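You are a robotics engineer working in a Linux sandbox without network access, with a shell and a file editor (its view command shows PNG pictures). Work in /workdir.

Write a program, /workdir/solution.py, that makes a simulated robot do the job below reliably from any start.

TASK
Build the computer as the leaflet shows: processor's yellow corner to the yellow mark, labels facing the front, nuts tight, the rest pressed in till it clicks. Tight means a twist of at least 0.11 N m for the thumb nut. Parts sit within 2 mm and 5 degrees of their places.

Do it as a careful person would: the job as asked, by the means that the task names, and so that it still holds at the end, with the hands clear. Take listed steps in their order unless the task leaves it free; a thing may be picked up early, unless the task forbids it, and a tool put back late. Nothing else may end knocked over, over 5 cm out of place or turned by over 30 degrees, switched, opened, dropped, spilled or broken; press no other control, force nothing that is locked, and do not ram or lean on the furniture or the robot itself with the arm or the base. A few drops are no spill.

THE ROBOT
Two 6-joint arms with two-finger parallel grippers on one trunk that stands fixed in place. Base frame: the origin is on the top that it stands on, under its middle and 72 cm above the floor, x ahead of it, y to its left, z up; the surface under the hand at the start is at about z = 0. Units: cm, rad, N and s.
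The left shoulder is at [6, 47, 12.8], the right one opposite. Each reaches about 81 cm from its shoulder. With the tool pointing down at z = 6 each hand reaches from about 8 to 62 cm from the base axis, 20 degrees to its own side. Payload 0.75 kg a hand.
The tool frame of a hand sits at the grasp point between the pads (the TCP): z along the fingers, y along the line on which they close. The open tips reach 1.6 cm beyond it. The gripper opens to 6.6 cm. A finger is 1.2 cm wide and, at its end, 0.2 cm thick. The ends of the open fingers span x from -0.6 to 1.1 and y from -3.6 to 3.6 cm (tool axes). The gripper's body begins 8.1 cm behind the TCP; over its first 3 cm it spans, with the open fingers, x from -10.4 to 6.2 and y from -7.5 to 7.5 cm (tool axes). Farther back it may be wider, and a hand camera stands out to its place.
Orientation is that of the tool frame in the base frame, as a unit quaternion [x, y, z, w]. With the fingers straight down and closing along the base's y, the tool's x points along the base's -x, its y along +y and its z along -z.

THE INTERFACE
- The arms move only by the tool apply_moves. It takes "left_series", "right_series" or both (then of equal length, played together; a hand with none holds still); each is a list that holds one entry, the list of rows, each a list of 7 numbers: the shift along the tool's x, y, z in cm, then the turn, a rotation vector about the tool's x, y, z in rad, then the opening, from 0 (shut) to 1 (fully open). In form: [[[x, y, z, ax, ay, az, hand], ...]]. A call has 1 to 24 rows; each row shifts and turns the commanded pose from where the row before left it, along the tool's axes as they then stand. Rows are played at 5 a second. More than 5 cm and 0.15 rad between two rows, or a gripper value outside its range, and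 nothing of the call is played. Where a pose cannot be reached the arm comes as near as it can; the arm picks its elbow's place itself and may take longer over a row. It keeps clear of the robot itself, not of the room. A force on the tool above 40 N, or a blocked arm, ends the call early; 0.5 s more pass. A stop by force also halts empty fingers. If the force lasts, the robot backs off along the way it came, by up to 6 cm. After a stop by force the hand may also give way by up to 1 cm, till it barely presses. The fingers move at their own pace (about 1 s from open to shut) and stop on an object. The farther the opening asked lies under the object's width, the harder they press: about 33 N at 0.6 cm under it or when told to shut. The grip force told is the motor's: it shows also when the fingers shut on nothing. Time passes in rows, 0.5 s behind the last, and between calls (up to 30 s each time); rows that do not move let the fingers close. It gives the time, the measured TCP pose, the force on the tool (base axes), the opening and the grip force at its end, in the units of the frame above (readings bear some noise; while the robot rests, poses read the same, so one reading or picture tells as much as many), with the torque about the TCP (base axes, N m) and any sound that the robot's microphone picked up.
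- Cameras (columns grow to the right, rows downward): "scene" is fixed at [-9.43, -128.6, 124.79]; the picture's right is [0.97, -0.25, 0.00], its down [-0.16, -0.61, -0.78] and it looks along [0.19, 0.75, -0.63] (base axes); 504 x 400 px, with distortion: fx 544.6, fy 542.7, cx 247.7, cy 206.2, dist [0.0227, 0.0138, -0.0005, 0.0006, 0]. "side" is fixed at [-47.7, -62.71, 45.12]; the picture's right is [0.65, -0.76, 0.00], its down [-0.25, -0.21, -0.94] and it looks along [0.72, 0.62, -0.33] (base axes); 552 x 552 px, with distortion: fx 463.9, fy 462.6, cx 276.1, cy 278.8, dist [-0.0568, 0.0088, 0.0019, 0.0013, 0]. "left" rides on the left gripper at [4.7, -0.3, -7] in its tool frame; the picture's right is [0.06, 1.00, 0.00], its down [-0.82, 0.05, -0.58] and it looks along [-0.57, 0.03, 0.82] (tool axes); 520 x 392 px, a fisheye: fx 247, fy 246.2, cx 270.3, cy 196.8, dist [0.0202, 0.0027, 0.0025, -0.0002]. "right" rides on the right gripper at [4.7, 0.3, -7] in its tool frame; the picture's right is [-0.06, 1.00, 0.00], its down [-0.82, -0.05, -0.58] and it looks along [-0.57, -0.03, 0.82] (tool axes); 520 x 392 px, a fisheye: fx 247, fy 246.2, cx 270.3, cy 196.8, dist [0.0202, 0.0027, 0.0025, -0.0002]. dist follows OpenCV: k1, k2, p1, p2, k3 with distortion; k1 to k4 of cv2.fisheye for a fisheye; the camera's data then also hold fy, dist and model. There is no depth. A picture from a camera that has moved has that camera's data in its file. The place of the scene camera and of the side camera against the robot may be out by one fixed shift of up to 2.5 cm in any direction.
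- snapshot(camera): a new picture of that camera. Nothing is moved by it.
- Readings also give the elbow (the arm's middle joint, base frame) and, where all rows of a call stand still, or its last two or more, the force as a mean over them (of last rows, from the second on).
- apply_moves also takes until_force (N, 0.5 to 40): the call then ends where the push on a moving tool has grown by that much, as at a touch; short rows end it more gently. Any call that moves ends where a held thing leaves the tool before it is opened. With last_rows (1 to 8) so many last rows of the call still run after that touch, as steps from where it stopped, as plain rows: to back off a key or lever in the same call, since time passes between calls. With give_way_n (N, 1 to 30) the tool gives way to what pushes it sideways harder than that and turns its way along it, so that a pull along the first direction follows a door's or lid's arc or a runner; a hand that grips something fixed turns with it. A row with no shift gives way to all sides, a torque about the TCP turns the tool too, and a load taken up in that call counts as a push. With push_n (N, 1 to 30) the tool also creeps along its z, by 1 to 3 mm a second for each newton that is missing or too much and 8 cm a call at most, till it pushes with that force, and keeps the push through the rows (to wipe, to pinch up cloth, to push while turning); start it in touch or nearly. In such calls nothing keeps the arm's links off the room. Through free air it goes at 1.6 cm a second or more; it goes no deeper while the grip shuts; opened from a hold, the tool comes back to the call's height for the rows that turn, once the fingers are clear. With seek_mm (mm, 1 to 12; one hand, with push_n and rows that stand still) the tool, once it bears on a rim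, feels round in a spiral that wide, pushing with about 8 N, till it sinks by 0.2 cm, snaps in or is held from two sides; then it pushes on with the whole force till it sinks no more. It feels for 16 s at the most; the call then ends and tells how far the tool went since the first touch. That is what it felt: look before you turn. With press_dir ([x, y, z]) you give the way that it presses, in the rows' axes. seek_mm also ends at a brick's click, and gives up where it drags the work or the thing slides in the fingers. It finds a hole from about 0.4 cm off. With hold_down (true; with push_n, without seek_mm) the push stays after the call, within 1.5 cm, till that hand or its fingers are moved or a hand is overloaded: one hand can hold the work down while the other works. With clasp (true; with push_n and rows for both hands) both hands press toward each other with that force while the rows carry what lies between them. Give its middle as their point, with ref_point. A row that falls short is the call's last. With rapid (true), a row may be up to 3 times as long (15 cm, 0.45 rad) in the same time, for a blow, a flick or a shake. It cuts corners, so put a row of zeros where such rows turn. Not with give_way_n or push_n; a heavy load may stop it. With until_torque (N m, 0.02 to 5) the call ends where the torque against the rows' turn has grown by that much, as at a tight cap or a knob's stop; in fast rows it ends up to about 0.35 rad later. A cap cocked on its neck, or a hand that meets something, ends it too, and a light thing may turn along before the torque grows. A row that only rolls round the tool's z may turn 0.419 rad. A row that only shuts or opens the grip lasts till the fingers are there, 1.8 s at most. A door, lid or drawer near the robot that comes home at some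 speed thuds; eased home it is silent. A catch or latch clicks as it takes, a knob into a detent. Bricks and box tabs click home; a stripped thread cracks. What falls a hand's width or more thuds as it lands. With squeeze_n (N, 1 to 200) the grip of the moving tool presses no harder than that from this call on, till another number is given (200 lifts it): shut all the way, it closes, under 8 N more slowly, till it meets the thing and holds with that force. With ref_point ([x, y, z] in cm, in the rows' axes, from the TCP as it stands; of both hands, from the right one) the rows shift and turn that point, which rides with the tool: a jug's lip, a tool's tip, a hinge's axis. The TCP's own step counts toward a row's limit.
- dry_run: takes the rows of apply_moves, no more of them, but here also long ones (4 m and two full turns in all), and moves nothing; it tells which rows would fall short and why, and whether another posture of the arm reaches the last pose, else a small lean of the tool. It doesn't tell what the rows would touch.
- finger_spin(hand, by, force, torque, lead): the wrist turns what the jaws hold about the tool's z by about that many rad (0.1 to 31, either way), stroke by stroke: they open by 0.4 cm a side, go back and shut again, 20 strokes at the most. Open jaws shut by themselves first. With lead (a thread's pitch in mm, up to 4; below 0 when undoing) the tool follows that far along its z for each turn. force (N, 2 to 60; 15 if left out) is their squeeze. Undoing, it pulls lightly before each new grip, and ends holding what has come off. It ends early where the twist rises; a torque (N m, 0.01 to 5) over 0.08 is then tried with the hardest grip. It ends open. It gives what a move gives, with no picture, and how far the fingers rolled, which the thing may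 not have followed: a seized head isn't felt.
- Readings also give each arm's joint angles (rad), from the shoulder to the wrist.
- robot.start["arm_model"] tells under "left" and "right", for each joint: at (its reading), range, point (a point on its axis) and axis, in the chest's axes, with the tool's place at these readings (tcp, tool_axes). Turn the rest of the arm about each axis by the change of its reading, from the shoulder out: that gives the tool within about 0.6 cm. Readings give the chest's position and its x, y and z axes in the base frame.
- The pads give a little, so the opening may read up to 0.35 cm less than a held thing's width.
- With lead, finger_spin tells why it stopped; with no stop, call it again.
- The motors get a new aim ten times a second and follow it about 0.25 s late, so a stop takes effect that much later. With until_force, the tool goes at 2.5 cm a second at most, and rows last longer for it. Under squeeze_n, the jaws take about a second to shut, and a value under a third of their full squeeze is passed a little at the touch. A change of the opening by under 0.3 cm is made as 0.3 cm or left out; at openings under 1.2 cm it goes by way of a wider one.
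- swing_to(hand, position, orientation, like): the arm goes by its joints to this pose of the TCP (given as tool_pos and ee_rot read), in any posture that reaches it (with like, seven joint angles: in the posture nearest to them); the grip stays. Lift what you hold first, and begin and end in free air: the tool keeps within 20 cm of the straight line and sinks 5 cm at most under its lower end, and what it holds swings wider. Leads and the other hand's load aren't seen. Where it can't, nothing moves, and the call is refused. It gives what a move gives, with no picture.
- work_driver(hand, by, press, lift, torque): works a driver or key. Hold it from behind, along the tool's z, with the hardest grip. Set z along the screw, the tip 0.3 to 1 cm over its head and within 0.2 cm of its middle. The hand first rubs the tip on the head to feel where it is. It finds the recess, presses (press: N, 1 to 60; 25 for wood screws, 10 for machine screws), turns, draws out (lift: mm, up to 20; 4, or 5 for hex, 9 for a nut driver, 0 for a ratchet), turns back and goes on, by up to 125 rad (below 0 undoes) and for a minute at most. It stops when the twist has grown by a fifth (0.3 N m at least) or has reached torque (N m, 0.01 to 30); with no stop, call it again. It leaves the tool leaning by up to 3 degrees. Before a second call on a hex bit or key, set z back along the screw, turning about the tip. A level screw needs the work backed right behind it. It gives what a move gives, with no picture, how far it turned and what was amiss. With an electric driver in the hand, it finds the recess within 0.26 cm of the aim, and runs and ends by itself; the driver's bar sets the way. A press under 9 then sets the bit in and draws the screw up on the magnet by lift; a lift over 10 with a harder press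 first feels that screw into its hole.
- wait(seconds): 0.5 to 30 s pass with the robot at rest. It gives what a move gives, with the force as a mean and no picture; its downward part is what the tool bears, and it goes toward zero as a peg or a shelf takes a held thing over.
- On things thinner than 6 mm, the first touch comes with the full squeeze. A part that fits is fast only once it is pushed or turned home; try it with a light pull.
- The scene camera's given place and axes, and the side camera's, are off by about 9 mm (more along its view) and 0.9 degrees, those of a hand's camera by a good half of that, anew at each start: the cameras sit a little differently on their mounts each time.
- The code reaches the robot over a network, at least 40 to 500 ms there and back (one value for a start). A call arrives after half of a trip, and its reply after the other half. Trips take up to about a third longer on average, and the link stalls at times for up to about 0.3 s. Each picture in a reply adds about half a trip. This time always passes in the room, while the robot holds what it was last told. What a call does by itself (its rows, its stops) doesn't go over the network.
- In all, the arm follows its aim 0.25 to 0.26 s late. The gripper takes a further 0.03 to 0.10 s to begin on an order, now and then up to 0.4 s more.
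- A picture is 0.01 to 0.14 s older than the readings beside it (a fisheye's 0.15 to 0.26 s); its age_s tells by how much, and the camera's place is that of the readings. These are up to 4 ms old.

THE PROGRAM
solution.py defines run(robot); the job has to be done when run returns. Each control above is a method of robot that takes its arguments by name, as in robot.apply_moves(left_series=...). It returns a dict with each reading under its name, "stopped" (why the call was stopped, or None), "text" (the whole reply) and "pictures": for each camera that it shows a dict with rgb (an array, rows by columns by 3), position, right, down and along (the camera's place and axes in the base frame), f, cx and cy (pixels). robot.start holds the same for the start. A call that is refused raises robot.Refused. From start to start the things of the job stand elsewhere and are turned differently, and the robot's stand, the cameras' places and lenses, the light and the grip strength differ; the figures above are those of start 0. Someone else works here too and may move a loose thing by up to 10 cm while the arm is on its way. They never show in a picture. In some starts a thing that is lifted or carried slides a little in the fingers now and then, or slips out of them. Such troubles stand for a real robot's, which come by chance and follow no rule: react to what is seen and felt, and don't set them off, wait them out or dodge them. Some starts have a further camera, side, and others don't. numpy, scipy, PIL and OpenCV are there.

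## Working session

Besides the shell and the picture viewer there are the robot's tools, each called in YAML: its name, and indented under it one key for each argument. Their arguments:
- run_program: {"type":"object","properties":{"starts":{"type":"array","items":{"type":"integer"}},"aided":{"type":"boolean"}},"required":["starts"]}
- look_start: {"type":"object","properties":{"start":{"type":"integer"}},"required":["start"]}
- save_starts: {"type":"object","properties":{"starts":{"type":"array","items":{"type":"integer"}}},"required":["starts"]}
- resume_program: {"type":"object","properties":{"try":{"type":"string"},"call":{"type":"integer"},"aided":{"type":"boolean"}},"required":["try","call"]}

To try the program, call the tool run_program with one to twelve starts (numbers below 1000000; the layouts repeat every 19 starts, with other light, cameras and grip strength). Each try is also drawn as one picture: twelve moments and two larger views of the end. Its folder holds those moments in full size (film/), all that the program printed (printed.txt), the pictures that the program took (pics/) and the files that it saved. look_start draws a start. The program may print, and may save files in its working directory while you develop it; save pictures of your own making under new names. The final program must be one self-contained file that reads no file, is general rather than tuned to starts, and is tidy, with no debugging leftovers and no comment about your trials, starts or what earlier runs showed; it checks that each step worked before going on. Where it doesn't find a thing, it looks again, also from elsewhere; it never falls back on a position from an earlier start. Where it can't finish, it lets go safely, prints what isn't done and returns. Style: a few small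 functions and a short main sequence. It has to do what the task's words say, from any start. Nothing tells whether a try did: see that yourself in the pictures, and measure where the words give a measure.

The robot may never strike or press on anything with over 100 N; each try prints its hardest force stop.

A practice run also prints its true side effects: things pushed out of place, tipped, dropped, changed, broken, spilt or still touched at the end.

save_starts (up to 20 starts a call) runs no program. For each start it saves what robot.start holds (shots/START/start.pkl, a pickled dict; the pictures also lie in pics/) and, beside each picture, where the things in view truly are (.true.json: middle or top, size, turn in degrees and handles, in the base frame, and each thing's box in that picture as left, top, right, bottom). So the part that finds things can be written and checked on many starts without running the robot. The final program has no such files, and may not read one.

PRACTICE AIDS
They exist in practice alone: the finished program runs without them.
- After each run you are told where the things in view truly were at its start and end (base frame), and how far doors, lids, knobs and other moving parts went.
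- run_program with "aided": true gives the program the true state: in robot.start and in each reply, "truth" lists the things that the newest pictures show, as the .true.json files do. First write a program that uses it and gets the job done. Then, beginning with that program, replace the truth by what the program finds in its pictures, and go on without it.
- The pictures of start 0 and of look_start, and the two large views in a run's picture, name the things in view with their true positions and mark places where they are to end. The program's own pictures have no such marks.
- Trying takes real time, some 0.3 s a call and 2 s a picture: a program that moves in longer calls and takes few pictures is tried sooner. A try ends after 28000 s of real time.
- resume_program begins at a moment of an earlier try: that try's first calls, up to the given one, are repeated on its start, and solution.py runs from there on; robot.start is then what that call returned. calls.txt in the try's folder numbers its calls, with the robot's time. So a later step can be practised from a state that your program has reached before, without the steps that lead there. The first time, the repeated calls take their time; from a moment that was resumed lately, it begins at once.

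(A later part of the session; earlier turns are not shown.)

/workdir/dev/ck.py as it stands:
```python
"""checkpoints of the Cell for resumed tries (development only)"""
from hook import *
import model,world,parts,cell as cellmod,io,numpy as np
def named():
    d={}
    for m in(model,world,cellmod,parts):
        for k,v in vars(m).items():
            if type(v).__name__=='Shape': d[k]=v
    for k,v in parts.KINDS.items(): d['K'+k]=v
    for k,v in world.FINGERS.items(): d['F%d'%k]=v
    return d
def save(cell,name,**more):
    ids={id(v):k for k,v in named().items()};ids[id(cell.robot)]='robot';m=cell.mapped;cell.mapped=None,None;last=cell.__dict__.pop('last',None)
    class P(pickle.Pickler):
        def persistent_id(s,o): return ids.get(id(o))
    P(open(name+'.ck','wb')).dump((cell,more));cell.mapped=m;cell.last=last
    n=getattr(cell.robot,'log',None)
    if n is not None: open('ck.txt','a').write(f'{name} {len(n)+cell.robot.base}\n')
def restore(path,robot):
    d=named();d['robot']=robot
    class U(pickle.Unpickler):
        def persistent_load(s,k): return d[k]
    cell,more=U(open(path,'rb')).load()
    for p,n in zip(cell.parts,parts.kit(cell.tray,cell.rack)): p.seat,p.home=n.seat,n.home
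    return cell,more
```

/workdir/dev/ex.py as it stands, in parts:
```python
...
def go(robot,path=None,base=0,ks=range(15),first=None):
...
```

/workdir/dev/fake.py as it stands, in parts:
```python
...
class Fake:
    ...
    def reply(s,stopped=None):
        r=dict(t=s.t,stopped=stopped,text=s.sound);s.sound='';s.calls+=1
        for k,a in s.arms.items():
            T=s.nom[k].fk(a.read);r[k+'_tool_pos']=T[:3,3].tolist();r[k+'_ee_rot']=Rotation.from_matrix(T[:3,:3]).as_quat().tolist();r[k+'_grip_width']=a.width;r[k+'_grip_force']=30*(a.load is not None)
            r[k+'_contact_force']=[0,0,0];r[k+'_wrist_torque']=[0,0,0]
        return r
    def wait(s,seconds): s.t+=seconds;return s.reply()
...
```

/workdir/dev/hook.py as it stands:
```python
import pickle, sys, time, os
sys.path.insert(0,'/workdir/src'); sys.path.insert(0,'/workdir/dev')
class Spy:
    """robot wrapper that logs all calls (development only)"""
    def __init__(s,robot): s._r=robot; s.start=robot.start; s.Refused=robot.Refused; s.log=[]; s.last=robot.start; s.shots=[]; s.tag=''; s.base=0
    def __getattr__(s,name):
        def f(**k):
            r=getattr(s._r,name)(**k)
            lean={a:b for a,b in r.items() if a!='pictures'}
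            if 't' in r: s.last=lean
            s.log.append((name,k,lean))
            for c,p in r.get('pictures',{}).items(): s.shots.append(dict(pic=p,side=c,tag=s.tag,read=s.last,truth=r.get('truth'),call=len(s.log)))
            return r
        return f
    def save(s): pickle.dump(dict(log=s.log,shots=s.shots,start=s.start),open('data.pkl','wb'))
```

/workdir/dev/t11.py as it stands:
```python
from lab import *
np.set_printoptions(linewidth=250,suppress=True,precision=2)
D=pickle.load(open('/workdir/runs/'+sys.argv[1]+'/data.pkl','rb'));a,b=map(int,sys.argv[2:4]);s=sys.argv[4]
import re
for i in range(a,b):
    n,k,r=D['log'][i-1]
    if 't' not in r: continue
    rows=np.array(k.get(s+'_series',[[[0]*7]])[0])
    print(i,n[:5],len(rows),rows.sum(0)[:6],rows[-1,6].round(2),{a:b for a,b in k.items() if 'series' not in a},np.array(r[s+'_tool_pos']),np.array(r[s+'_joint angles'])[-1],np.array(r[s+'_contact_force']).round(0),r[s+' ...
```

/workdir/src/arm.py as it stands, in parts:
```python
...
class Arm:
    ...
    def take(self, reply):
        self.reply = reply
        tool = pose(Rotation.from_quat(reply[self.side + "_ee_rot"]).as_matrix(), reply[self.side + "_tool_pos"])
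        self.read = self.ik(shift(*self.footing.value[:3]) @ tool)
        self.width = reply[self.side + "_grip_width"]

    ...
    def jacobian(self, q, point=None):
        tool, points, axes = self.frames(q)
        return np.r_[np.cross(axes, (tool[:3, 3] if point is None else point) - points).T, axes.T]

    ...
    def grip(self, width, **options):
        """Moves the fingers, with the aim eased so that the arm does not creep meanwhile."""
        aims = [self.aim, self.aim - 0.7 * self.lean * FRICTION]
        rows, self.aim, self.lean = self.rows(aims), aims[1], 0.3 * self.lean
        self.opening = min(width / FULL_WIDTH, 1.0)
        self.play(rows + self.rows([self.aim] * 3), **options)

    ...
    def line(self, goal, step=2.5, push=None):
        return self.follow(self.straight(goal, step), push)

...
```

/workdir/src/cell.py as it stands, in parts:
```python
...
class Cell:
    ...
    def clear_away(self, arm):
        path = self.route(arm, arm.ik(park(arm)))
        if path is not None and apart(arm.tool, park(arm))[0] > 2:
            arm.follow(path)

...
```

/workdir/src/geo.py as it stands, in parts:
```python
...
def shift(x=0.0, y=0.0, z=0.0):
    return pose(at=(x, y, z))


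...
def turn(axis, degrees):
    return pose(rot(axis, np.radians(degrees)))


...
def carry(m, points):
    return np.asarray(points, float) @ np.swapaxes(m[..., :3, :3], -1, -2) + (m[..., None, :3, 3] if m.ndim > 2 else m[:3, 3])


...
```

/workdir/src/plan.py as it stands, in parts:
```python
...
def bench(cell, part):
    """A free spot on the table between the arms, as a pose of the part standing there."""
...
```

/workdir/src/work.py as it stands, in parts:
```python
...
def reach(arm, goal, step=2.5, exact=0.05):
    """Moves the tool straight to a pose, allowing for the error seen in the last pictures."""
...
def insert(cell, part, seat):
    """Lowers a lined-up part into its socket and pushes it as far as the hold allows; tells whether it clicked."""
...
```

```bash
cd /workdir/runs; for r in 02[5-9]* 03*; do echo $r $(cat $r/ck.txt 2>/dev/null | tr '\n' ' '); done; cat 038_start3/log.txt | cut -c1-260 | sed -n 1,200p
```

```text
025_start14
026_start14 trouble4 607 trouble4b 751 trouble4c 908 trouble4d 1056 trouble4e 1196 trouble4f 1335 trouble4g 1462 end4 1468
027_start14 in4 531 over5 600 let5 605 in5 676 over6 724 let6 729 in6 796 trouble7 840 trouble7b 847 over7 885 trouble7c 889 over7b 917 trouble7d 921 end7 921
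028_start14 let7 893 trouble7 1055 trouble7b 1170 trouble7c 1270 trouble7d 1420 end7 1420
029_start14 trouble7 817 trouble7b 834 trouble7c 854 end7 890
030_start14 trouble7 911 trouble7b 928 over7 986 trouble7c 990 trouble7d 997 end7 997
031_start14 over7 936 trouble7 940 over7b 973 let7 978 in7 1072 over8 1108 let8 1115 in8 1115 over9 1176 let9 1185 in9 1199 trouble10 1230 trouble10b 1237 trouble10c 1259 trouble10d 1277 end10 1277
032_start14 trouble10 1212 over10 1248 let10 1255 over10b 1383 let10b 1390 over10c 1504 let10c 1511 end10 1528
033_start14 survey 85 over9 128 let9 135 trouble9 269 trouble9b 414 trouble9c 566 end9 566
034_start14
035_start3 survey 90 over9 130 let9 137 in9 151 over10 197 let10 204 in10 217 trouble11 233 trouble11b 252 trouble11c 270 trouble11d 286 end11 286
036_start14 survey 86 end11 136
037_start14 over11 128 let11 134 orbit12 198 over12 229 let12 236 in12 236 orbit13 308 over13 346 let13 354 in13 354 over14 397 let14 405 in14 405
038_start3 survey 89 over0 167 let0 177 in0 188 over1 258 let1 262 in1 276 over2 318 let2 324 in2 332 over3 371 let3 376 over3b 471 let3b 476 in3 483 over4 524 let4 529 in4 630 over5 674 let5 679 in5 765 over6 813 let6 818 in6 951 over7 1038 let7 1043 in7 1118 over8 1165 let8 1174 in8 1192 over9 1251 let9 1257 in9 1273 over10 1315 let10 1321 trouble10 1370 trouble10b 1376 trouble10c 1382 trouble10d 1507 trouble10e 1611 trouble10f 1618 trouble10g 1625 trouble10h 1632 trouble10i 1639 trouble10j 1645 trouble10k 1651 trouble10l 1657 trouble10m 1663 end10 1663 over11 1763 let11 1768 in11 1768 over12 1820 let12 1827 in12 1827 over13 1870 let13 1878 in13 1878 over14 1933 let14 1941 in14 1941
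038_start5 survey 88 over0 129 let0 135 in0 135 trouble1 158 trouble1b 240 trouble1c 261 trouble1d 280 trouble1e 299 trouble1f 318 trouble1g 339 trouble1h 360 trouble1i 380 trouble1j 400 trouble1k 420 trouble1l 440 trouble1m 462 trouble1n 482 end1 483 over2 527 let2 533 in2 541 over3 589 let3 594 trouble3 629 trouble3b 650 over3b 719 let3b 724 over3c 800 let3c 805 in3 812 over4 894 let4 899 trouble4 924 trouble4b 1046 trouble4c 1185 trouble4d 1328 trouble4e 1468 trouble4f 1609 trouble4g 1750 trouble4h 1893 trouble4i 2039 trouble4j 2182 trouble4k 2321 trouble4l 2463 trouble4m 2610 trouble4n 2750 end4 2750 over5 2810 let5 2815 trouble5 2886 in5 2922 over6 2970 trouble6 2974 over6b 3005 let6 3010 in6 3097 over7 3164 let7 3169 in7 3250 trouble8 3295 over8 3342 let8 3349 in8 3349 over9 3416 let9 3422 over9b 3526 let9b 3532 trouble9 3581 trouble9b 3587 trouble9c 3621 trouble9d 3627 trouble9e 3633 trouble9f 3639 trouble9g 3672 trouble9h 3679 trouble9i 3685 trouble9j 3722 trouble9k 3728 trouble9l 3735 end9 3735 over10 3803 let10 3809 trouble10 3836 trouble10b 3888 over10b 3947 let10b 3953 over10c 4033 let10c 4039 in10 4054 over11 4156 let11 4162 in11 4162 over12 4206 let12 4215 trouble12 4372 over12b 4454 let12b 4460 in12 4460 over13 4517 let13 4525 in13 4525 trouble14 4574 over14 4606 let14 4614 in14 4614
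beeper r 3.5 tilt 20 
    held 29 33 [-0.01 -0.03  0.6 ] [-0.53  0.07  0.01]
    carrier board 637 0.78
    held 6 26 [-0.01 -0.01  0.59] [-0.43  0.05  0.01]
    held 16 38 [-0.01  0.09  0.52] [-0.07  0.03  0.01]
  lined 5 [ 0.05 -0.12 -0.26] [-0.9 -0.1 -0.2]
@over0 167
    entered [-0.08 -0.06  0.32]    6N 0.14      12N 0.14      18N 0.13      24N 0.12      30N 0.11   height [0.2  0.68 0.15]
@let0 177
    6N 0.18      12N 0.11 CLICK  pressed
@in0 188
coin cell r 2.5 tilt 10 relay
    carrier tray 85 0.98
    held 46 52 [ 0.01 -0.06  0.12] [-1.02 -0.05 -0.02]
coin cell l 3.7 tilt 10 
    held 43 51 [-0.    0.13  0.23] [ 0.02 -0.04 -0.  ]
    carrier board 440 0.87
  lined 1 [ 0.   -0.01 -0.12] [ 0.  -0.2 -0.2]
@over1 258
    entered [ 0.   -0.    0.26] height [ 0.   -0.    0.26]
@let1 262
    6N 0.25      12N 0.16 CLICK  pressed
@in1 276
processor r 0.3 tilt 10 
    carrier tray 88 0.95
    held 166 184 [0.   0.01 0.24] [-0.52 -0.02 -0.23]
    carrier board 808 0.63
  lined 1 [-0.03 -0.04 -0.08] [0.2 0.  0. ]
@over2 318
    entered [-0.03 -0.03 -0.  ]    6N -0.04      12N -0.05   height [ 0.05  0.08 -0.04]
@let2 324
  seen [0.04 0.02 1.15]
@in2 332
heat sink r 0.5 tilt 10 
    held 247 353 [0.   0.22 1.32] [ 0.02  0.25 -0.03]
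    carrier board 524 0.63
  lined 1 [ 0.01 -0.05 -0.  ] [-0.2  0.3  0.1]
@over3 371
    entered [-0.02  0.02  0.72]    6N -0.07   height [ 0.06  0.16 -0.08]
@let3 376
    carrier board 2373 0.69
    carrier tray 206 0.87
    carrier rack 56 0.84
    carrier board 2380 0.66
    carrier tray 214 0.91
    carrier rack 63 0.92
  seen [ 0.13 -0.1   2.67]
heat sink l 0.0 tilt 0 
    held 118 213 [-0.   -0.06  1.46] [ 0.63 -0.17  0.01]
    carrier board 595 0.82
  lined 2 [ 0.04 -0.   -0.03] [-0.   0.4 -0.1]
@over3b 471
    entered [0.08 0.01 0.99]    6N -0.02   height [ 0.07  0.04 -0.02]
@let3b 476
  seen [0.02 0.   1.35]
@in3 483
thumb nut r 0.2 tilt 10 
    carrier tray 91 0.91
    held 31 35 [-0.    0.12  2.98] [0.75 0.05 0.01]
    carrier board 589 0.74
  lined 1 [0.01 0.01 0.04] [ 0.7 -0.2 -0.1]
@over4 524
    entered [ 0.03 -0.    0.46]    6N 0.44   height [0.03 0.   0.45]
@let4 529
    0 2.8 -0.02    1 2.9 0.27    2 2.8 0.10    3 2.9 -0.25    4 2.8 -0.08    5 2.8 -0.11    6 1.5 4.22    twists [0.   0.12 0.13 0.12 0.19 0.15 0.18 0.18 0.15 0.16 0.18] 1.66
@in4 630
thumb nut r 0.9 tilt 20 
    carrier tray 70 0.97
    held 31 32 [0.   0.25 2.88] [ 0.79 -0.01  0.01]
    carrier board 736 0.58
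  lined 2 [0.03 0.02 0.07] [-0.   0.1 -0. ]
@over5 674
    entered [0.06 0.09 0.4 ]    6N 0.40   height [0.06 0.09 0.41]
@let5 679
    0 2.8 -0.15    1 2.8 -0.16    2 2.8 -0.08    3 2.8 -0.12    4 2.8 -0.07    5 2.8 -0.05    6 2.3 -0.12    twists [0.   0.13 0.15 0.19 0.16 0.15 0.21 0.19 0.19 0.2  0.22] 1.62
@in5 765
thumb nut r 0.0 tilt 0 
    carrier tray 79 0.91
    held 23 38 [0.01 0.07 2.74] [0.91 0.03 0.01]
    carrier board 679 0.75
  lined 2 [-0.02 -0.01 -0.  ] [0.  0.2 0. ]
@over6 813
    entered [ 0.05 -0.01  0.88]    6N 0.47   height [-0.    0.    0.48]
@let6 818
    0 2.8 0.01    1 2.8 0.10    2 2.8 -0.12    3 2.8 -0.18    4 -1.0 -0.01    twists [0.   0.07 0.01 0.05 0.07 0.06] 1.66
    5 -1.1 0.12    twists [0.   0.02 0.03 0.06 0.08 0.06] 1.66
    6 2.8 -0.03    7 2.8 -0.09    8 -0.1 -0.08    twists [0.   0.15 0.18 0.15 0.18 0.21 0.19 0.21 0.2 ] 1.66
@in6 951
thumb nut r 0.0 tilt 0 relay
    carrier tray 75 0.91
    held 13 28 [0.   0.09 2.69] [0.44 0.04 0.  ]
thumb nut l 0.0 tilt 0 
    held 46 48 [0.   0.01 2.82] [ 1.22 -0.04 -0.  ]
    carrier board 758 0.76
  lined 3 [ 0.05 -0.02  0.11] [-0.1 -0.2 -0.1]
@over7 1038
    entered [0.02 0.04 0.43]    6N 0.42   height [0.03 0.03 0.42]
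@let7 1043
    0 2.8 0.01    1 2.8 -0.08    2 2.8 0.02    3 2.8 -0.03    4 2.8 -0.05    5 2.8 -0.07    6 2.1 -0.07    twists [0.   0.17 0.1  0.14 0.15 0.14 0.18 0.24 0.16 0.2  0.18] 1.66
@in7 1118
fan r 1.2 tilt 10 
    held 141 142 [0.   0.   0.23] [ 0.76 -0.15  0.02]
    carrier board 600 0.7
  lined 2 [ 0.03  0.04 -0.15] [ 0.1 -0.2  0.2]
@over8 1165
    entered [ 0.07 -0.01  0.24]    6N 0.24      12N 0.22      18N 0.21      24N 0.20      30N 0.19   height [0.1  0.05 0.21]
@let8 1174
    6N 0.11      12N 0.10      18N 0.10      24N -0.01 CLICK  pressed
@in8 1192
memory stick l 0.0 tilt 0 
    carrier rack 35 0.89
    held 165 177 [0.   0.05 2.17] [-0.78  0.02 -0.04]
    carrier board 661 0.74
  lined 3 [ 0.02  0.05 -0.05] [ 0.1  0.  -0. ]
@over9 1251
    entered [0.12 0.03 1.  ]    6N 0.45      12N 0.45   height [0.15 0.   0.45]
@let9 1257
    6N 0.50      12N 0.51      18N 0.06 CLICK  pressed
@in9 1273
memory stick l 0.4 tilt 0 
    carrier rack 38 0.84
    held 174 178 [ 0.   -0.04  2.39] [-1.21  0.02 -0.02]
    carrier board 466 0.6
  lined 1 [-0.02  0.04 -0.05] [-0.  0. -0.]
@over10 1315
    entered [-0.06  0.05  0.89]    6N 0.60      12N 0.47   height [-0.03  0.02  0.47]
@let10 1321
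    6N 0.54      12N 0.41      18N 0.05      24N -0.33   pressed
    carrier board 1712 0.67
    carrier tray 232 0.83
    carrier rack 44 0.84
  seen [ 2.77 -0.22 26.72]
!! no way to hold the memory stick [None, None]
@trouble10 1370
  seen [ 2.55 -0.11 31.7 ]
!! no way to hold the memory stick [None, None]
@trouble10b 1376
  seen [ 2.7   0.28 25.86]
!! no way to hold the memory stick [None, None]
@trouble10c 1382
    carrier board 2236 0.64
    carrier tray 322 0.86
    carrier rack 74 0.8
    carrier board 1741 0.73
    carrier tray 534 0.88
    carrier rack 463 0.95
    carrier board 1838 0.71
    carrier tray 571 0.89
    carrier rack 381 0.94
!! the memory stick was not found [None, None]
@trouble10d 1507
    carrier board 1659 0.73
    carrier tray 516 0.9
    carrier rack 485 0.94
    carrier board 1918 0.73
    carrier tray 475 0.89
    carrier rack 441 0.95
  seen [ 2.16  0.19 40.9 ]
!! no way to hold the memory stick [None, None]
@trouble10e 1611
  seen [ 2.18  0.2  40.46]
!! no way to hold the memory stick [None, None]
@trouble10f 1618
  seen [ 2.27  0.04 38.  ]
!! no way to hold the memory stick [None, None]
@trouble10g 1625
  seen [ 2.68 -0.2  29.71]
!! no way to hold the memory stick [None, None]
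@trouble10h 1632
  seen [ 2.24  0.07 38.99]
!! no way to hold the memory stick [None, None]
@trouble10i 1639
  seen [ 2.5  -0.09 33.25]
!! no way to hold the memory stick [None, None]
@trouble10j 1645
  seen [ 2.14  0.08 40.59]
!! no way to hold the memory stick [None, None]
@trouble10k 1651
  seen [ 2.13  0.23 41.73]
!! no way to hold the memory stick [None, None]
@trouble10l 1657
  seen [ 2.45 -0.15 34.6 ]
!! no way to hold the memory stick [None, None]
@trouble10m 1663
@end10 1663
network card lrl 20.0 tilt 10 
    held 173 208 [-2.43  0.21  3.17] [-0.2   0.81 -0.64]
    held 268 355 [-1.75  0.01  3.39] [-0.02 -0.2   0.02]
    held 164 248 [ 0.09 -0.    3.85] [-0.24  0.88  0.14]
    carrier board 415 0.62
  lined 3 [0.04 0.04 0.03] [ 0.  -0.3 -0. ]
@over11 1763
    entered [ 0.09 -0.07  0.24]    6N 0.10 CLICK  height [ 0.06 -0.06  0.1 ]
@let11 1768
@in11 1768
graphics card l 0.0 tilt 0 
    carrier rack 51 0.98
    held 204 235 [0.54 0.72 4.23] [-0.24 -0.35 -0.04]
    carrier board 494 0.55
  lined 3 [ 0.03  0.01 -0.06] [ 0.1 -0.   0.2]
```

```bash
cd /workdir; cat > solution.py <<'E'
import sys; sys.path.insert(0,'/workdir/dev')
from ex import *
def first(r,cell,more):
    arm=cell.arms[0];spot=bench(cell,cell.parts[1]);print(spot[:3,3])
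    cell.clear_away(cell.arms[1])
    goal=spot@turn(2,-50)@DOWN@shift(*-TIP)
    cell.go(arm,arm.ik(shift(z=3)@goal));arm.grip(0.5);reach(arm,shift(z=.5)@goal,1.,.1)
    def show(t):
        rep=r.wait(seconds=0.6);arm.take(rep);w=np.r_[np.array(rep['left_contact_force']),rep['left_wrist_torque']]
        print(t,'lag',((arm.aim-arm.read-arm.sag(arm.read)-arm.bias)*1e3).round(),'dq',((arm.read-q0)*1e3).round(),'tip',carry(arm.tool,TIP)-spot[:3,3],'w',w,'tau',arm.jacobian(arm.read).T@(w*(.01,.01,.01,1,1,1)))
    q0=arm.read;print(q0,arm.jacobian(q0)[:3]);show('free')
    for d in(0,.3,.6,1,1.5,2):
        arm.line(shift(z=-d)@goal,push=0*Z);show(f'cart {d}')
    arm.line(shift(z=.5)@goal,push=0*Z);show('up');arm.line(goal,push=0*Z);show('down')
    for f in(6,12,18,24,30,36,42,48):
        if not arm.line(goal,push=-f*Z): print(arm.reply['stopped']);break
        show(f'own {f}')
    arm.line(shift(z=2)@goal,push=0*Z)
def run(robot): go(robot,'035_start3/survey',90,[],first)
E
```

```text
(no output)
```

resume_program:
  try: "035_start3"
  call: 90

```text
start 3: the program ran to its end; ended at 233 s after 0 calls; force stops 0; side effects: none; picture: runs/039_start3/film.png
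truly, at the start (base frame, cm): processor middle [27.3, -19.5, 1.5], turned -10.0 degrees; heat sink middle [8.0, -21.2, 1.7], turned 41.0 degrees; thumb nut middle [33.3, -17.5, 2.6], turned -90.0 degrees; thumb nut middle [33.3, -21.0, 2.6], turned -90.0 degrees; thumb nut middle [33.3, -24.5, 2.6], turned -90.0 degrees; thumb nut middle [33.3, -28.0, 2.6], turned -90.0 degrees; cooling fan middle [58.5, -23.3, 0.8], turned 94.0 degrees; memory stick middle [30.5, 35.3, 2.3], turned -19.0 degrees; memory stick middle [29.1, 31.0, 2.3], turned -19.0 degrees; graphics card middle [33.7, 44.9, 4.1], turned -109.0 degrees; network card middle [26.8, 42.2, 1.0], turned -51.0 degrees; disk drive middle [37.3, -32.0, 5.6], turned -90.0 degrees; disk drive middle [41.9, -32.0, 5.6], turned -90.0 degrees; coin cell middle [27.2, -24.3, 1.5], turned -90.0 degrees; beeper middle [22.6, -38.6, 0.6], turned 93.0 degrees; mainboard frame middle [33.8, 4.0, 2.5], turned -90.0 degrees
truly, at the end (base frame, cm): processor middle [27.3, -19.5, 1.5], turned -10.0 degrees; heat sink middle [8.0, -21.2, 1.7], turned 41.0 degrees; thumb nut middle [33.3, -17.5, 2.6], turned -90.0 degrees; thumb nut middle [33.3, -21.0, 2.6], turned -90.0 degrees; thumb nut middle [33.3, -24.5, 2.6], turned -90.0 degrees; thumb nut middle [33.3, -28.0, 2.6], turned -90.0 degrees; cooling fan middle [58.5, -23.3, 0.8], turned 94.0 degrees; memory stick middle [30.5, 35.3, 2.3], turned -19.0 degrees; memory stick middle [29.1, 31.0, 2.3], turned -19.0 degrees; graphics card middle [33.7, 44.9, 4.1], turned -109.0 degrees; network card middle [26.8, 42.2, 1.0], turned -51.0 degrees; disk drive middle [37.3, -32.0, 5.6], turned -90.0 degrees; disk drive middle [41.9, -32.0, 5.6], turned -90.0 degrees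; coin cell middle [27.2, -24.3, 1.5], turned -90.0 degrees; beeper middle [22.6, -38.6, 0.6], turned 93.0 degrees; card holder middle [31.4, 38.0, 1.3], turned -109.0 degrees
replay off [np.float64(0.002), np.float64(0.002)]
[12.  0.  0.]
Traceback (most recent call last):
  File "/workdir/dev/ex.py", line 26, in go
    if first: first(r,cell,more)
              ~~~~~^^^^^^^^^^^^^
  File "solution.py", line 7, in first
    cell.go(arm,arm.ik(shift(z=3)@goal));arm.grip(0.5);reach(arm,shift(z=.5)@goal,1.,.1)
    ~~~~~~~^^^^^^^^^^^^^^^^^^^^^^^^^^^^^
  File "/workdir/src/cell.py", line 89, in go
    raise Trouble(f"no free way for the {arm.side} arm")
arm.Trouble: no free way for the left arm
real 3
```

```bash
cd /workdir; sed -i 's/spot=bench(cell,cell.parts\[1\])/spot=shift(19.5,8,0)/; s/turn(2,-50)@DOWN/turn(2,-70)@DOWN/' solution.py; cat solution.py | head -8
```

```text
import sys; sys.path.insert(0,'/workdir/dev')
from ex import *
def first(r,cell,more):
    arm=cell.arms[0];spot=shift(19.5,8,0);print(spot[:3,3])
    cell.clear_away(cell.arms[1])
    goal=spot@turn(2,-70)@DOWN@shift(*-TIP)
    cell.go(arm,arm.ik(shift(z=3)@goal));arm.grip(0.5);reach(arm,shift(z=.5)@goal,1.,.1)
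    def show(t):
```

resume_program:
  try: "035_start3"
  call: 90

```text
start 3: the program ran to its end; ended at 292 s after 37 calls; force stops 3, the hardest at 48 N; side effects: none; picture: runs/040_start3/film.png
truly, at the start (base frame, cm): processor middle [27.3, -19.5, 1.5], turned -10.0 degrees; heat sink middle [8.0, -21.2, 1.7], turned 41.0 degrees; thumb nut middle [33.3, -17.5, 2.6], turned -90.0 degrees; thumb nut middle [33.3, -21.0, 2.6], turned -90.0 degrees; thumb nut middle [33.3, -24.5, 2.6], turned -90.0 degrees; thumb nut middle [33.3, -28.0, 2.6], turned -90.0 degrees; cooling fan middle [58.5, -23.3, 0.8], turned 94.0 degrees; memory stick middle [30.5, 35.3, 2.3], turned -19.0 degrees; memory stick middle [29.1, 31.0, 2.3], turned -19.0 degrees; graphics card middle [33.7, 44.9, 4.1], turned -109.0 degrees; network card middle [26.8, 42.2, 1.0], turned -51.0 degrees; disk drive middle [37.3, -32.0, 5.6], turned -90.0 degrees; disk drive middle [41.9, -32.0, 5.6], turned -90.0 degrees; coin cell middle [27.2, -24.3, 1.5], turned -90.0 degrees; beeper middle [22.6, -38.6, 0.6], turned 93.0 degrees; mainboard frame middle [33.8, 4.0, 2.5], turned -90.0 degrees
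truly, at the end (base frame, cm): processor middle [27.3, -19.5, 1.5], turned -10.0 degrees; heat sink middle [8.0, -21.2, 1.7], turned 41.0 degrees; thumb nut middle [33.3, -17.5, 2.6], turned -90.0 degrees; thumb nut middle [33.3, -21.0, 2.6], turned -90.0 degrees; thumb nut middle [33.3, -24.5, 2.6], turned -90.0 degrees; thumb nut middle [33.3, -28.0, 2.6], turned -90.0 degrees; cooling fan middle [58.5, -23.3, 0.8], turned 94.0 degrees; memory stick middle [30.5, 35.3, 2.3], turned -19.0 degrees; memory stick middle [29.1, 31.0, 2.3], turned -19.0 degrees; graphics card middle [33.7, 44.9, 4.1], turned -109.0 degrees; network card middle [26.8, 42.2, 1.0], turned -51.0 degrees; disk drive middle [37.3, -32.0, 5.6], turned -90.0 degrees; disk drive middle [41.9, -32.0, 5.6], turned -90.0 degrees; coin cell middle [27.2, -24.3, 1.5], turned -90.0 degrees; beeper middle [22.6, -38.6, 0.6], turned 93.0 degrees; card holder middle [31.4, 38.0, 1.3], turned -109.0 degrees
0.3 lag [ 7. 25.  9. -4. -6.  8.] dq [ -0.  -1.   8.  -1. -15.   3.] tip [-0.06 -0.09  0.16] w [-1.6  -0.9  19.9   0.57  0.26  0.04] tau [-0.72 -7.76 -4.5  -0.23  0.5  -0.01]
cart 0.6 lag [  6.  31.  10.  -2. -13.   6.] dq [  0.  -2.   9.  -3. -17.   4.] tip [-0.07 -0.09  0.16] w [-1.6   0.5  23.4   0.65  0.33  0.08] tau [-0.48 -8.98 -4.8  -0.2   0.85 -0.05]
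cart 1 lag [  7.  40.  12.  -4. -21.   8.] dq [ -0.  -3.  11.  -2. -19.   3.] tip [-0.07 -0.08  0.16] w [-2.2   4.8  32.    0.76  0.34  0.11] tau [ -0.09 -12.    -5.29  -0.03   1.79  -0.08]
cart 1.5 lag [ 2. 19.  2. -6.  6.  4.] dq [ -0.  -4.  12.  -0. -21.   2.] tip [-0.05 -0.08  0.17] w [-0.8   1.8   0.3  -0.1   0.06  0.03] tau [-0.04  0.02  0.57 -0.13  0.31 -0.03]
cart 2 lag [ 1. 19.  2. -4.  7.  2.] dq [ -0.  -9.  20.   0. -34.   1.] tip [-0.04 -0.11  0.18] w [-0.6   2.3  -0.5  -0.2   0.    0.05] tau [ 0.13  0.28  0.81 -0.07  0.29 -0.06]
up lag [  6.  19. -11.  -7.  16.   7.] dq [ 0. -9.  3.  2. -9.  4.] tip [ 0.08 -0.23  0.63] w [-1.9   6.   -2.9  -0.32 -0.06  0.04] tau [ 0.13  1.57  2.71 -0.1   0.95 -0.06]
down lag [ 3. 26.  9. -2.  5.  1.] dq [  4.  -7.   3.  -3. -13.  10.] tip [ 0.13 -0.24  0.52] w [-0.3  -3.1   4.5   0.34  0.05  0.04] tau [-0.52 -1.86 -1.84 -0.14 -0.25 -0.02]
own 6 lag [-1. 30.  9. -6. 10.  6.] dq [  2.  -2.   9.   0. -17.  -3.] tip [ 0.04 -0.05  0.17] w [ 1.   -3.4   7.5   0.22  0.14  0.03] tau [-0.05 -3.29 -2.93 -0.02 -0.47 -0.02]
own 12 lag [ 2. 36.  1. -4.  4. 11.] dq [  2.   0.   5.  -1. -11.  -0.] tip [ 0.05 -0.05  0.16] w [-3.   10.4   8.8  -0.24 -0.04 -0.02] tau [ 0.26 -2.72  1.52  0.06  1.91  0.01]
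own 18 lag [ 2. 45.  6. -4.  4.  8.] dq [  2.   1.   5.  -1. -11.   2.] tip [ 0.05 -0.06  0.16] w [-2.6   8.1  15.9  -0.25  0.12  0.1 ] tau [ 0.21 -5.92 -1.07 -0.13  1.47 -0.11]
own 24 lag [ 3. 54. 11. -4.  4.  8.] dq [  2.   1.   5.  -1. -11.   2.] tip [ 0.04 -0.06  0.16] w [-1.4   5.7  21.1   0.04  0.03  0.07] tau [ 0.32 -8.15 -3.1   0.15  1.19 -0.07]
own 30 lag [ 4. 63. 16. -4.  4.  8.] dq [  2.   1.   5.  -1. -11.   2.] tip [ 0.04 -0.06  0.16] w [-1.5   5.6  25.8  -0.12  0.26  0.11] tau [  0.3  -10.2   -4.38  -0.08   1.08  -0.11]
own 36 lag [ 4. 71. 22. -3.  2.  7.] dq [ 3.  1.  4. -2. -9.  4.] tip [ 0.03 -0.05  0.16] w [-0.7   1.9  33.1   0.29  0.17  0.04] tau [  0.03 -13.32  -7.22   0.13   0.69  -0.03]
stopped in row 2 (left hand): the force on the tool passed its limit at 44 N (the readings are from after the stop); the commanded pose is now the measured one
real 14
```

```bash
cd /workdir/dev; python t11.py 038_start3 604 616 right; python - <<'E'
from lab import *
from work import *
import ck
np.set_printoptions(linewidth=250,suppress=True,precision=1)
for run in('038_start3','038_start5'):
  for l in open(f'/workdir/runs/{run}/ck.txt'):
    n=l.split()[0]
    if n[:2] in('in','su','le'):
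        cell,_=ck.restore(f'/workdir/runs/{run}/{n}.ck',None);print(n,*[a.bias*1e3 for a in cell.arms])
E
```

```text
604 apply 15 [ 0.    0.    0.    0.    0.   -5.69] 0.41 {} [38.1   0.44  7.88] -2.841 [ 8. 12.  3.] 0.01 2.67 
605 apply 2 [ 0.07 -0.1  -0.67  0.    0.02 -0.01] 0.41 {} [38.16  0.34  7.61] -2.845 [15. 21.  0.] -0.02 2.67 
606 apply 2 [ 0.14 -0.14 -0.49  0.01  0.01 -0.01] 0.41 {} [38.15  0.47  8.  ] -2.855 [ 1.  1. -6.] 0.02 2.67 
607 apply 2 [ 0.09  0.16  1.37 -0.   -0.02  0.01] 0.41 {} [38.29  0.7   8.24] -2.85 [-12. -18.  -2.] 0.01 2.67 
608 apply 2 [-0.37  0.2   0.61 -0.01 -0.02  0.  ] 0.41 {} [38.27  0.49  7.9 ] -2.854 [-2. -2.  3.] -0.01 2.67 
609 apply 3 [ 0.07 -0.03 -0.51  0.    0.01 -0.  ] 0.0 {'squeeze_n': 22} [38.1   0.46  7.83] -2.854 [-0.  1.  1.] -0.04 1.68 
610 apply 2 [-0.15 -0.09  0.21 -0.   -0.01 -0.  ] 0.0 {} [38.1   0.47  7.83] -2.854 [ 8. 12.  6.] -0.02 1.68 
611 apply 15 [0.   0.   0.   0.   0.   5.71] 0.0 {'until_torque': 0.08} [38.22  0.49  7.78] 1.489 [-2. -4.  0.] -0.09 1.68 stopped in row 12 (right hand): the torque grew by the amount asked; the commanded pose is now the measured one
612 apply 3 [ 0.03  0.04 -5.47 -0.03  0.   -0.  ] 0.0 {} [37.89  0.47 12.13] 1.47 [-5. -7. -2.] -0.03 0.0 stopped in row 3 (right hand): the held thing left the tool; the commanded pose is now the measured one
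613 apply 3 [ 0.06  0.1  -0.75 -0.01  0.   -0.  ] 0.41 {} [37.92  0.48 12.45] 1.47 [ -7. -10.  -4.] 0.01 2.71 
614 apply 11 [ 0.    0.    0.    0.    0.   -4.32] 0.41 {} [37.91  0.48 12.57] -2.847 [4. 6. 2.] -0.01 2.71 
615 apply 7 [-0.24  0.24  0.32 -0.01 -0.   -0.01] 0.41 {} [37.9  0.2 12.8] -2.859 [-10. -16.  -3.] 0.01 2.71 
survey [ 3.2 -0.5  4.7  1.8 -8.6  0.8] [-15.4   1.1   0.2   7.8  -3.9 -21. ]
let0 [  4.8  -0.5   4.7 -11.4  -2.4   1.2] [  1.5 -28.5 -45.2   0.4  57.    0.3]
in0 [-4.8 -0.5  1.4  5.2 -8.9 -5.8] [ -2.2 -18.5 -60.2   1.9  67.8  -3.5]
let1 [-0.8  3.1  2.  -1.3 -7.3 -3.2] [ -0.8 -12.7 -36.7 -41.   15.9  62.9]
in1 [ -5.8   5.1   1.7   3.1 -13.4 -10.1] [ -8.8 -12.7 -56.4  -1.8  61.6 -11. ]
let2 [ -5.8   8.1  -7.1 -10.6  -5.4   0.1] [  0.  -24.9 -61.    0.2  77.5   3.4]
in2 [ -5.8   9.   -0.4  -1.5 -11.6  -6.9] [-14.9 -11.6 -83.    6.5  86.3 -20. ]
let3 [ -5.4   4.6   9.9  -9.1 -16.7  13.3] [   1.7  -20.5 -104.7    0.6  126.1    7.8]
let3b [ -2.9  -5.7   1.1   3.4 -13.2  -4.6] [   1.5  -50.3  -68.1  200.3   77.  -213.6]
in3 [ -2.5  -3.1   9.6   2.2 -18.2  -3.7] [ -16.5  -13.6 -129.8   13.4  138.1   -1.1]
let4 [ -4.    2.9  12.1 -41.6 -24.2  36.4] [   0.8  -25.9 -126.5    1.2  129.8    6.5]
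in4 [ -4.    2.9  12.1  -0.6 -18.5  -7.2] [ 1.1 19.2 -2.8  1.3  4.3 -2.1]
let5 [-4.   4.7  5.7 -4.3 -7.2  9.4] [-0.6  2.5 11.8  2.7 -4.9  1. ]
in5 [-1.1 10.   0.4 -1.4  8.7 17.5] [10.5  2.5 11.8 -6.5  1.1 14.6]
let6 [  8.9  18.2  -5.6  47.2  21.9 -26.8] [  3.8   2.   12.1  -2.  -11.2   3.7]
in6 [  8.9  18.2 -17.   15.6   8.5  16.7] [ 1.5 10.8  0.9  4.6 -1.4  8.1]
let7 [ 1.  16.1  1.1  5.8  1.4 17.2] [  5.9  15.3   3.1 -17.5   1.4  32. ]
in7 [-2.8 11.3  3.5  2.2 -0.1  5.5] [  5.9   6.8  11.8 -11.7   5.4  26.6]
let8 [  1.8  11.3   4.3  20.  -18.4  -8. ] [ -5.6  -2.  -12.6   1.2  36.5  10.4]
in8 [  0.3  11.7 -28.    0.2  34.5   6.9] [ 10.6  -2.  -30.1 -13.7  60.5  17.3]
let9 [ -4.9   2.7 -22.4  -2.9  34.3   6.4] [-0.4 -2.  -9.9  2.7 19.8 28.3]
in9 [ -5.5   0.  -34.3  -3.4  53.9   6.4] [  1.1  -2.  -30.7  -8.2  58.4  22.5]
let10 [ -7.2  -7.7 -45.3  -5.6  66.9   8.3] [-1.5 -2.  -2.1  7.2 12.4 22.5]
let11 [-14.8  -4.2 -89.3   9.1 103.6 -12.9] [ -5.3 -15.8   6.7 -37.6  -4.8  47.8]
in11 [-14.8  -4.2 -89.3   9.1 103.6 -12.9] [ -5.3 -15.8   6.7 -37.6  -4.8  47.8]
let12 [-12.9  -8.9 -98.4   3.9 113.1   1.5] [  0.2  -5.4 -23.8  48.7  24.5 -53.8]
in12 [-12.9  -8.9 -98.4   3.9 113.1   1.5] [  0.2  -5.4 -23.8  48.7  24.5 -53.8]
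let13 [-14.3   7.  -89.3 -88.5  43.9 129.8] [ -6.9  -3.4 -45.   -0.3  68.7   9.1]
in13 [-14.3   7.  -89.3 -88.5  43.9 129.8] [ -6.9  -3.4 -45.   -0.3  68.7   9.1]
let14 [ -12.1    5.4  -82.8 -112.2   68.4  139.1] [ -3.7  -5.4 -66.    0.2  94.7   9.8]
in14 [ -12.1    5.4  -82.8 -112.2   68.4  139.1] [ -3.7  -5.4 -66.    0.2  94.7   9.8]
survey [-1.2 -1.1 -4.8 -6.   2.9  4.7] [ 1.3  0.9  2.6  5.  -1.9  1. ]
let0 [ 0.7 -4.7 -0.9  0.4 -7.1  0.6] [  1.3   1.4  -5.1  18.8  -1.9 -13.4]
in0 [ 0.7 -4.7 -0.9  0.4 -7.1  0.6] [  1.3   1.4  -5.1  18.8  -1.9 -13.4]
let2 [  3.8  -2.2  18.5 -45.1 -23.   44.2] [ 5.1 -9.9  4.1  1.  12.9  1. ]
in2 [  2.6   6.3  12.8  24.6  -2.8 -24.1] [  5.1  -9.9 -10.   -1.8  32.2   1. ]
let3 [  2.6  -5.8  12.8 -25.  -11.6  23.7] [  4.9 -14.3  11.4   2.7  10.7   0.3]
let3b [  1.2 -14.2  17.    5.3 -16.1  -7.7] [ 5.2 -9.1  9.   5.5 -2.9  0.5]
let3c [ -2.8 -17.7  16.    9.8  -8.8  -8.5] [ 8.3 -0.9 -9.2 -2.6  1.   9.7]
in3 [ -6.9 -17.7  16.   12.9 -12.9  -4. ] [  8.3  -0.9  -9.2 -10.5  21.8   9.7]
let4 [ -1.5 -17.7  18.9 -26.3  -8.   27.1] [  7.3 -10.8  -2.6   0.2  21.3   4.8]
let5 [ -1.6 -21.   14.9 -10.7 -12.9  -0.5] [  4.3   3.6 -26.9   3.3  25.3   4.5]
in5 [-0.4  9.1  0.6  0.5  7.8 17.9] [  7.7   3.6 -26.9  -3.   31.8   4.5]
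let6 [ -1.1  24.4 -10.8   5.   10.1   3.9] [  7.7  -1.1 -27.3   4.5  26.6   0.1]
in6 [ -1.1  24.4 -10.8  12.9   5.3  17.8] [ 4.6 14.9  2.   3.7  3.8 18.8]
let7 [-7.8 15.5  1.7  2.4 -0.1 12.2] [  7.   21.8 -10.6  24.4   8.2  -5.9]
in7 [-0.1  9.2  6.9  2.2 -0.3  8.2] [ 28.2   0.1  12.  -13.   13.7  40.5]
let8 [-1.5 21.5  2.3 -6.8  0.9 15.1] [  4.4   6.1 -24.   -4.3  33.1  18.7]
in8 [-1.5 21.5  2.3 -6.8  0.9 15.1] [  4.4   6.1 -24.   -4.3  33.1  18.7]
let9 [ 2.   8.7  6.2 -0.6  0.4 13. ] [13.5 -3.1  1.4 -5.  -7.  28.1]
let9b [-3.8  4.2  4.3 -4.5  9.   9.1] [  4.7   7.4 -19.9  42.9  33.8 -29.8]
let10 [ -5.7  -4.8 -20.7  -6.4  37.9   2.6] [ 6.1  4.2  1.   3.5 -0.6 17.4]
let10b [ -9.9  -3.9 -43.9  -8.2  63.4   5.3] [  8.4  32.  -50.9   5.5  34.4  41.6]
let10c [-17.4 -17.4 -19.4  24.1  43.8 -40.5] [ 1.4  5.8  8.1 -5.2 -0.7 29. ]
in10 [-16.1  -5.3 -35.1  -7.   61.9  -2.3] [ 29.6  -3.   -2.3 -19.9  48.   44.1]
let11 [-12.8 -14.3 -35.7  -1.4  59.3  -9.6] [  8.7 -13.   12.6 -13.6 -12.3  27.6]
in11 [-12.8 -14.3 -35.7  -1.4  59.3  -9.6] [  8.7 -13.   12.6 -13.6 -12.3  27.6]
let12 [-14.7 -12.6 -53.8  -1.5  89.4  -1.1] [ 17.2   8.1 -18.    8.5  39.9   3.9]
let12b [-26.1  -8.1 -79.4  -5.7  95.8 -15. ] [  1.6   5.4 -11.2  10.4  18.5 -13.7]
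in12 [-26.1  -8.1 -79.4  -5.7  95.8 -15. ] [  1.6   5.4 -11.2  10.4  18.5 -13.7]
let13 [ -28.2    5.4  -88.1 -123.5   71.   135.5] [  8.8 -10.2 -43.8  -4.7  75.4  21.1]
in13 [ -28.2    5.4  -88.1 -123.5   71.   135.5] [  8.8 -10.2 -43.8  -4.7  75.4  21.1]
let14 [-29.    5.6 -79.2 -69.   91.3  71.1] [ 17.8 -18.9 -60.4  -0.8 105.1  28.9]
in14 [-29.    5.6 -79.2 -69.   91.3  71.1] [ 17.8 -18.9 -60.4  -0.8 105.1  28.9]
```

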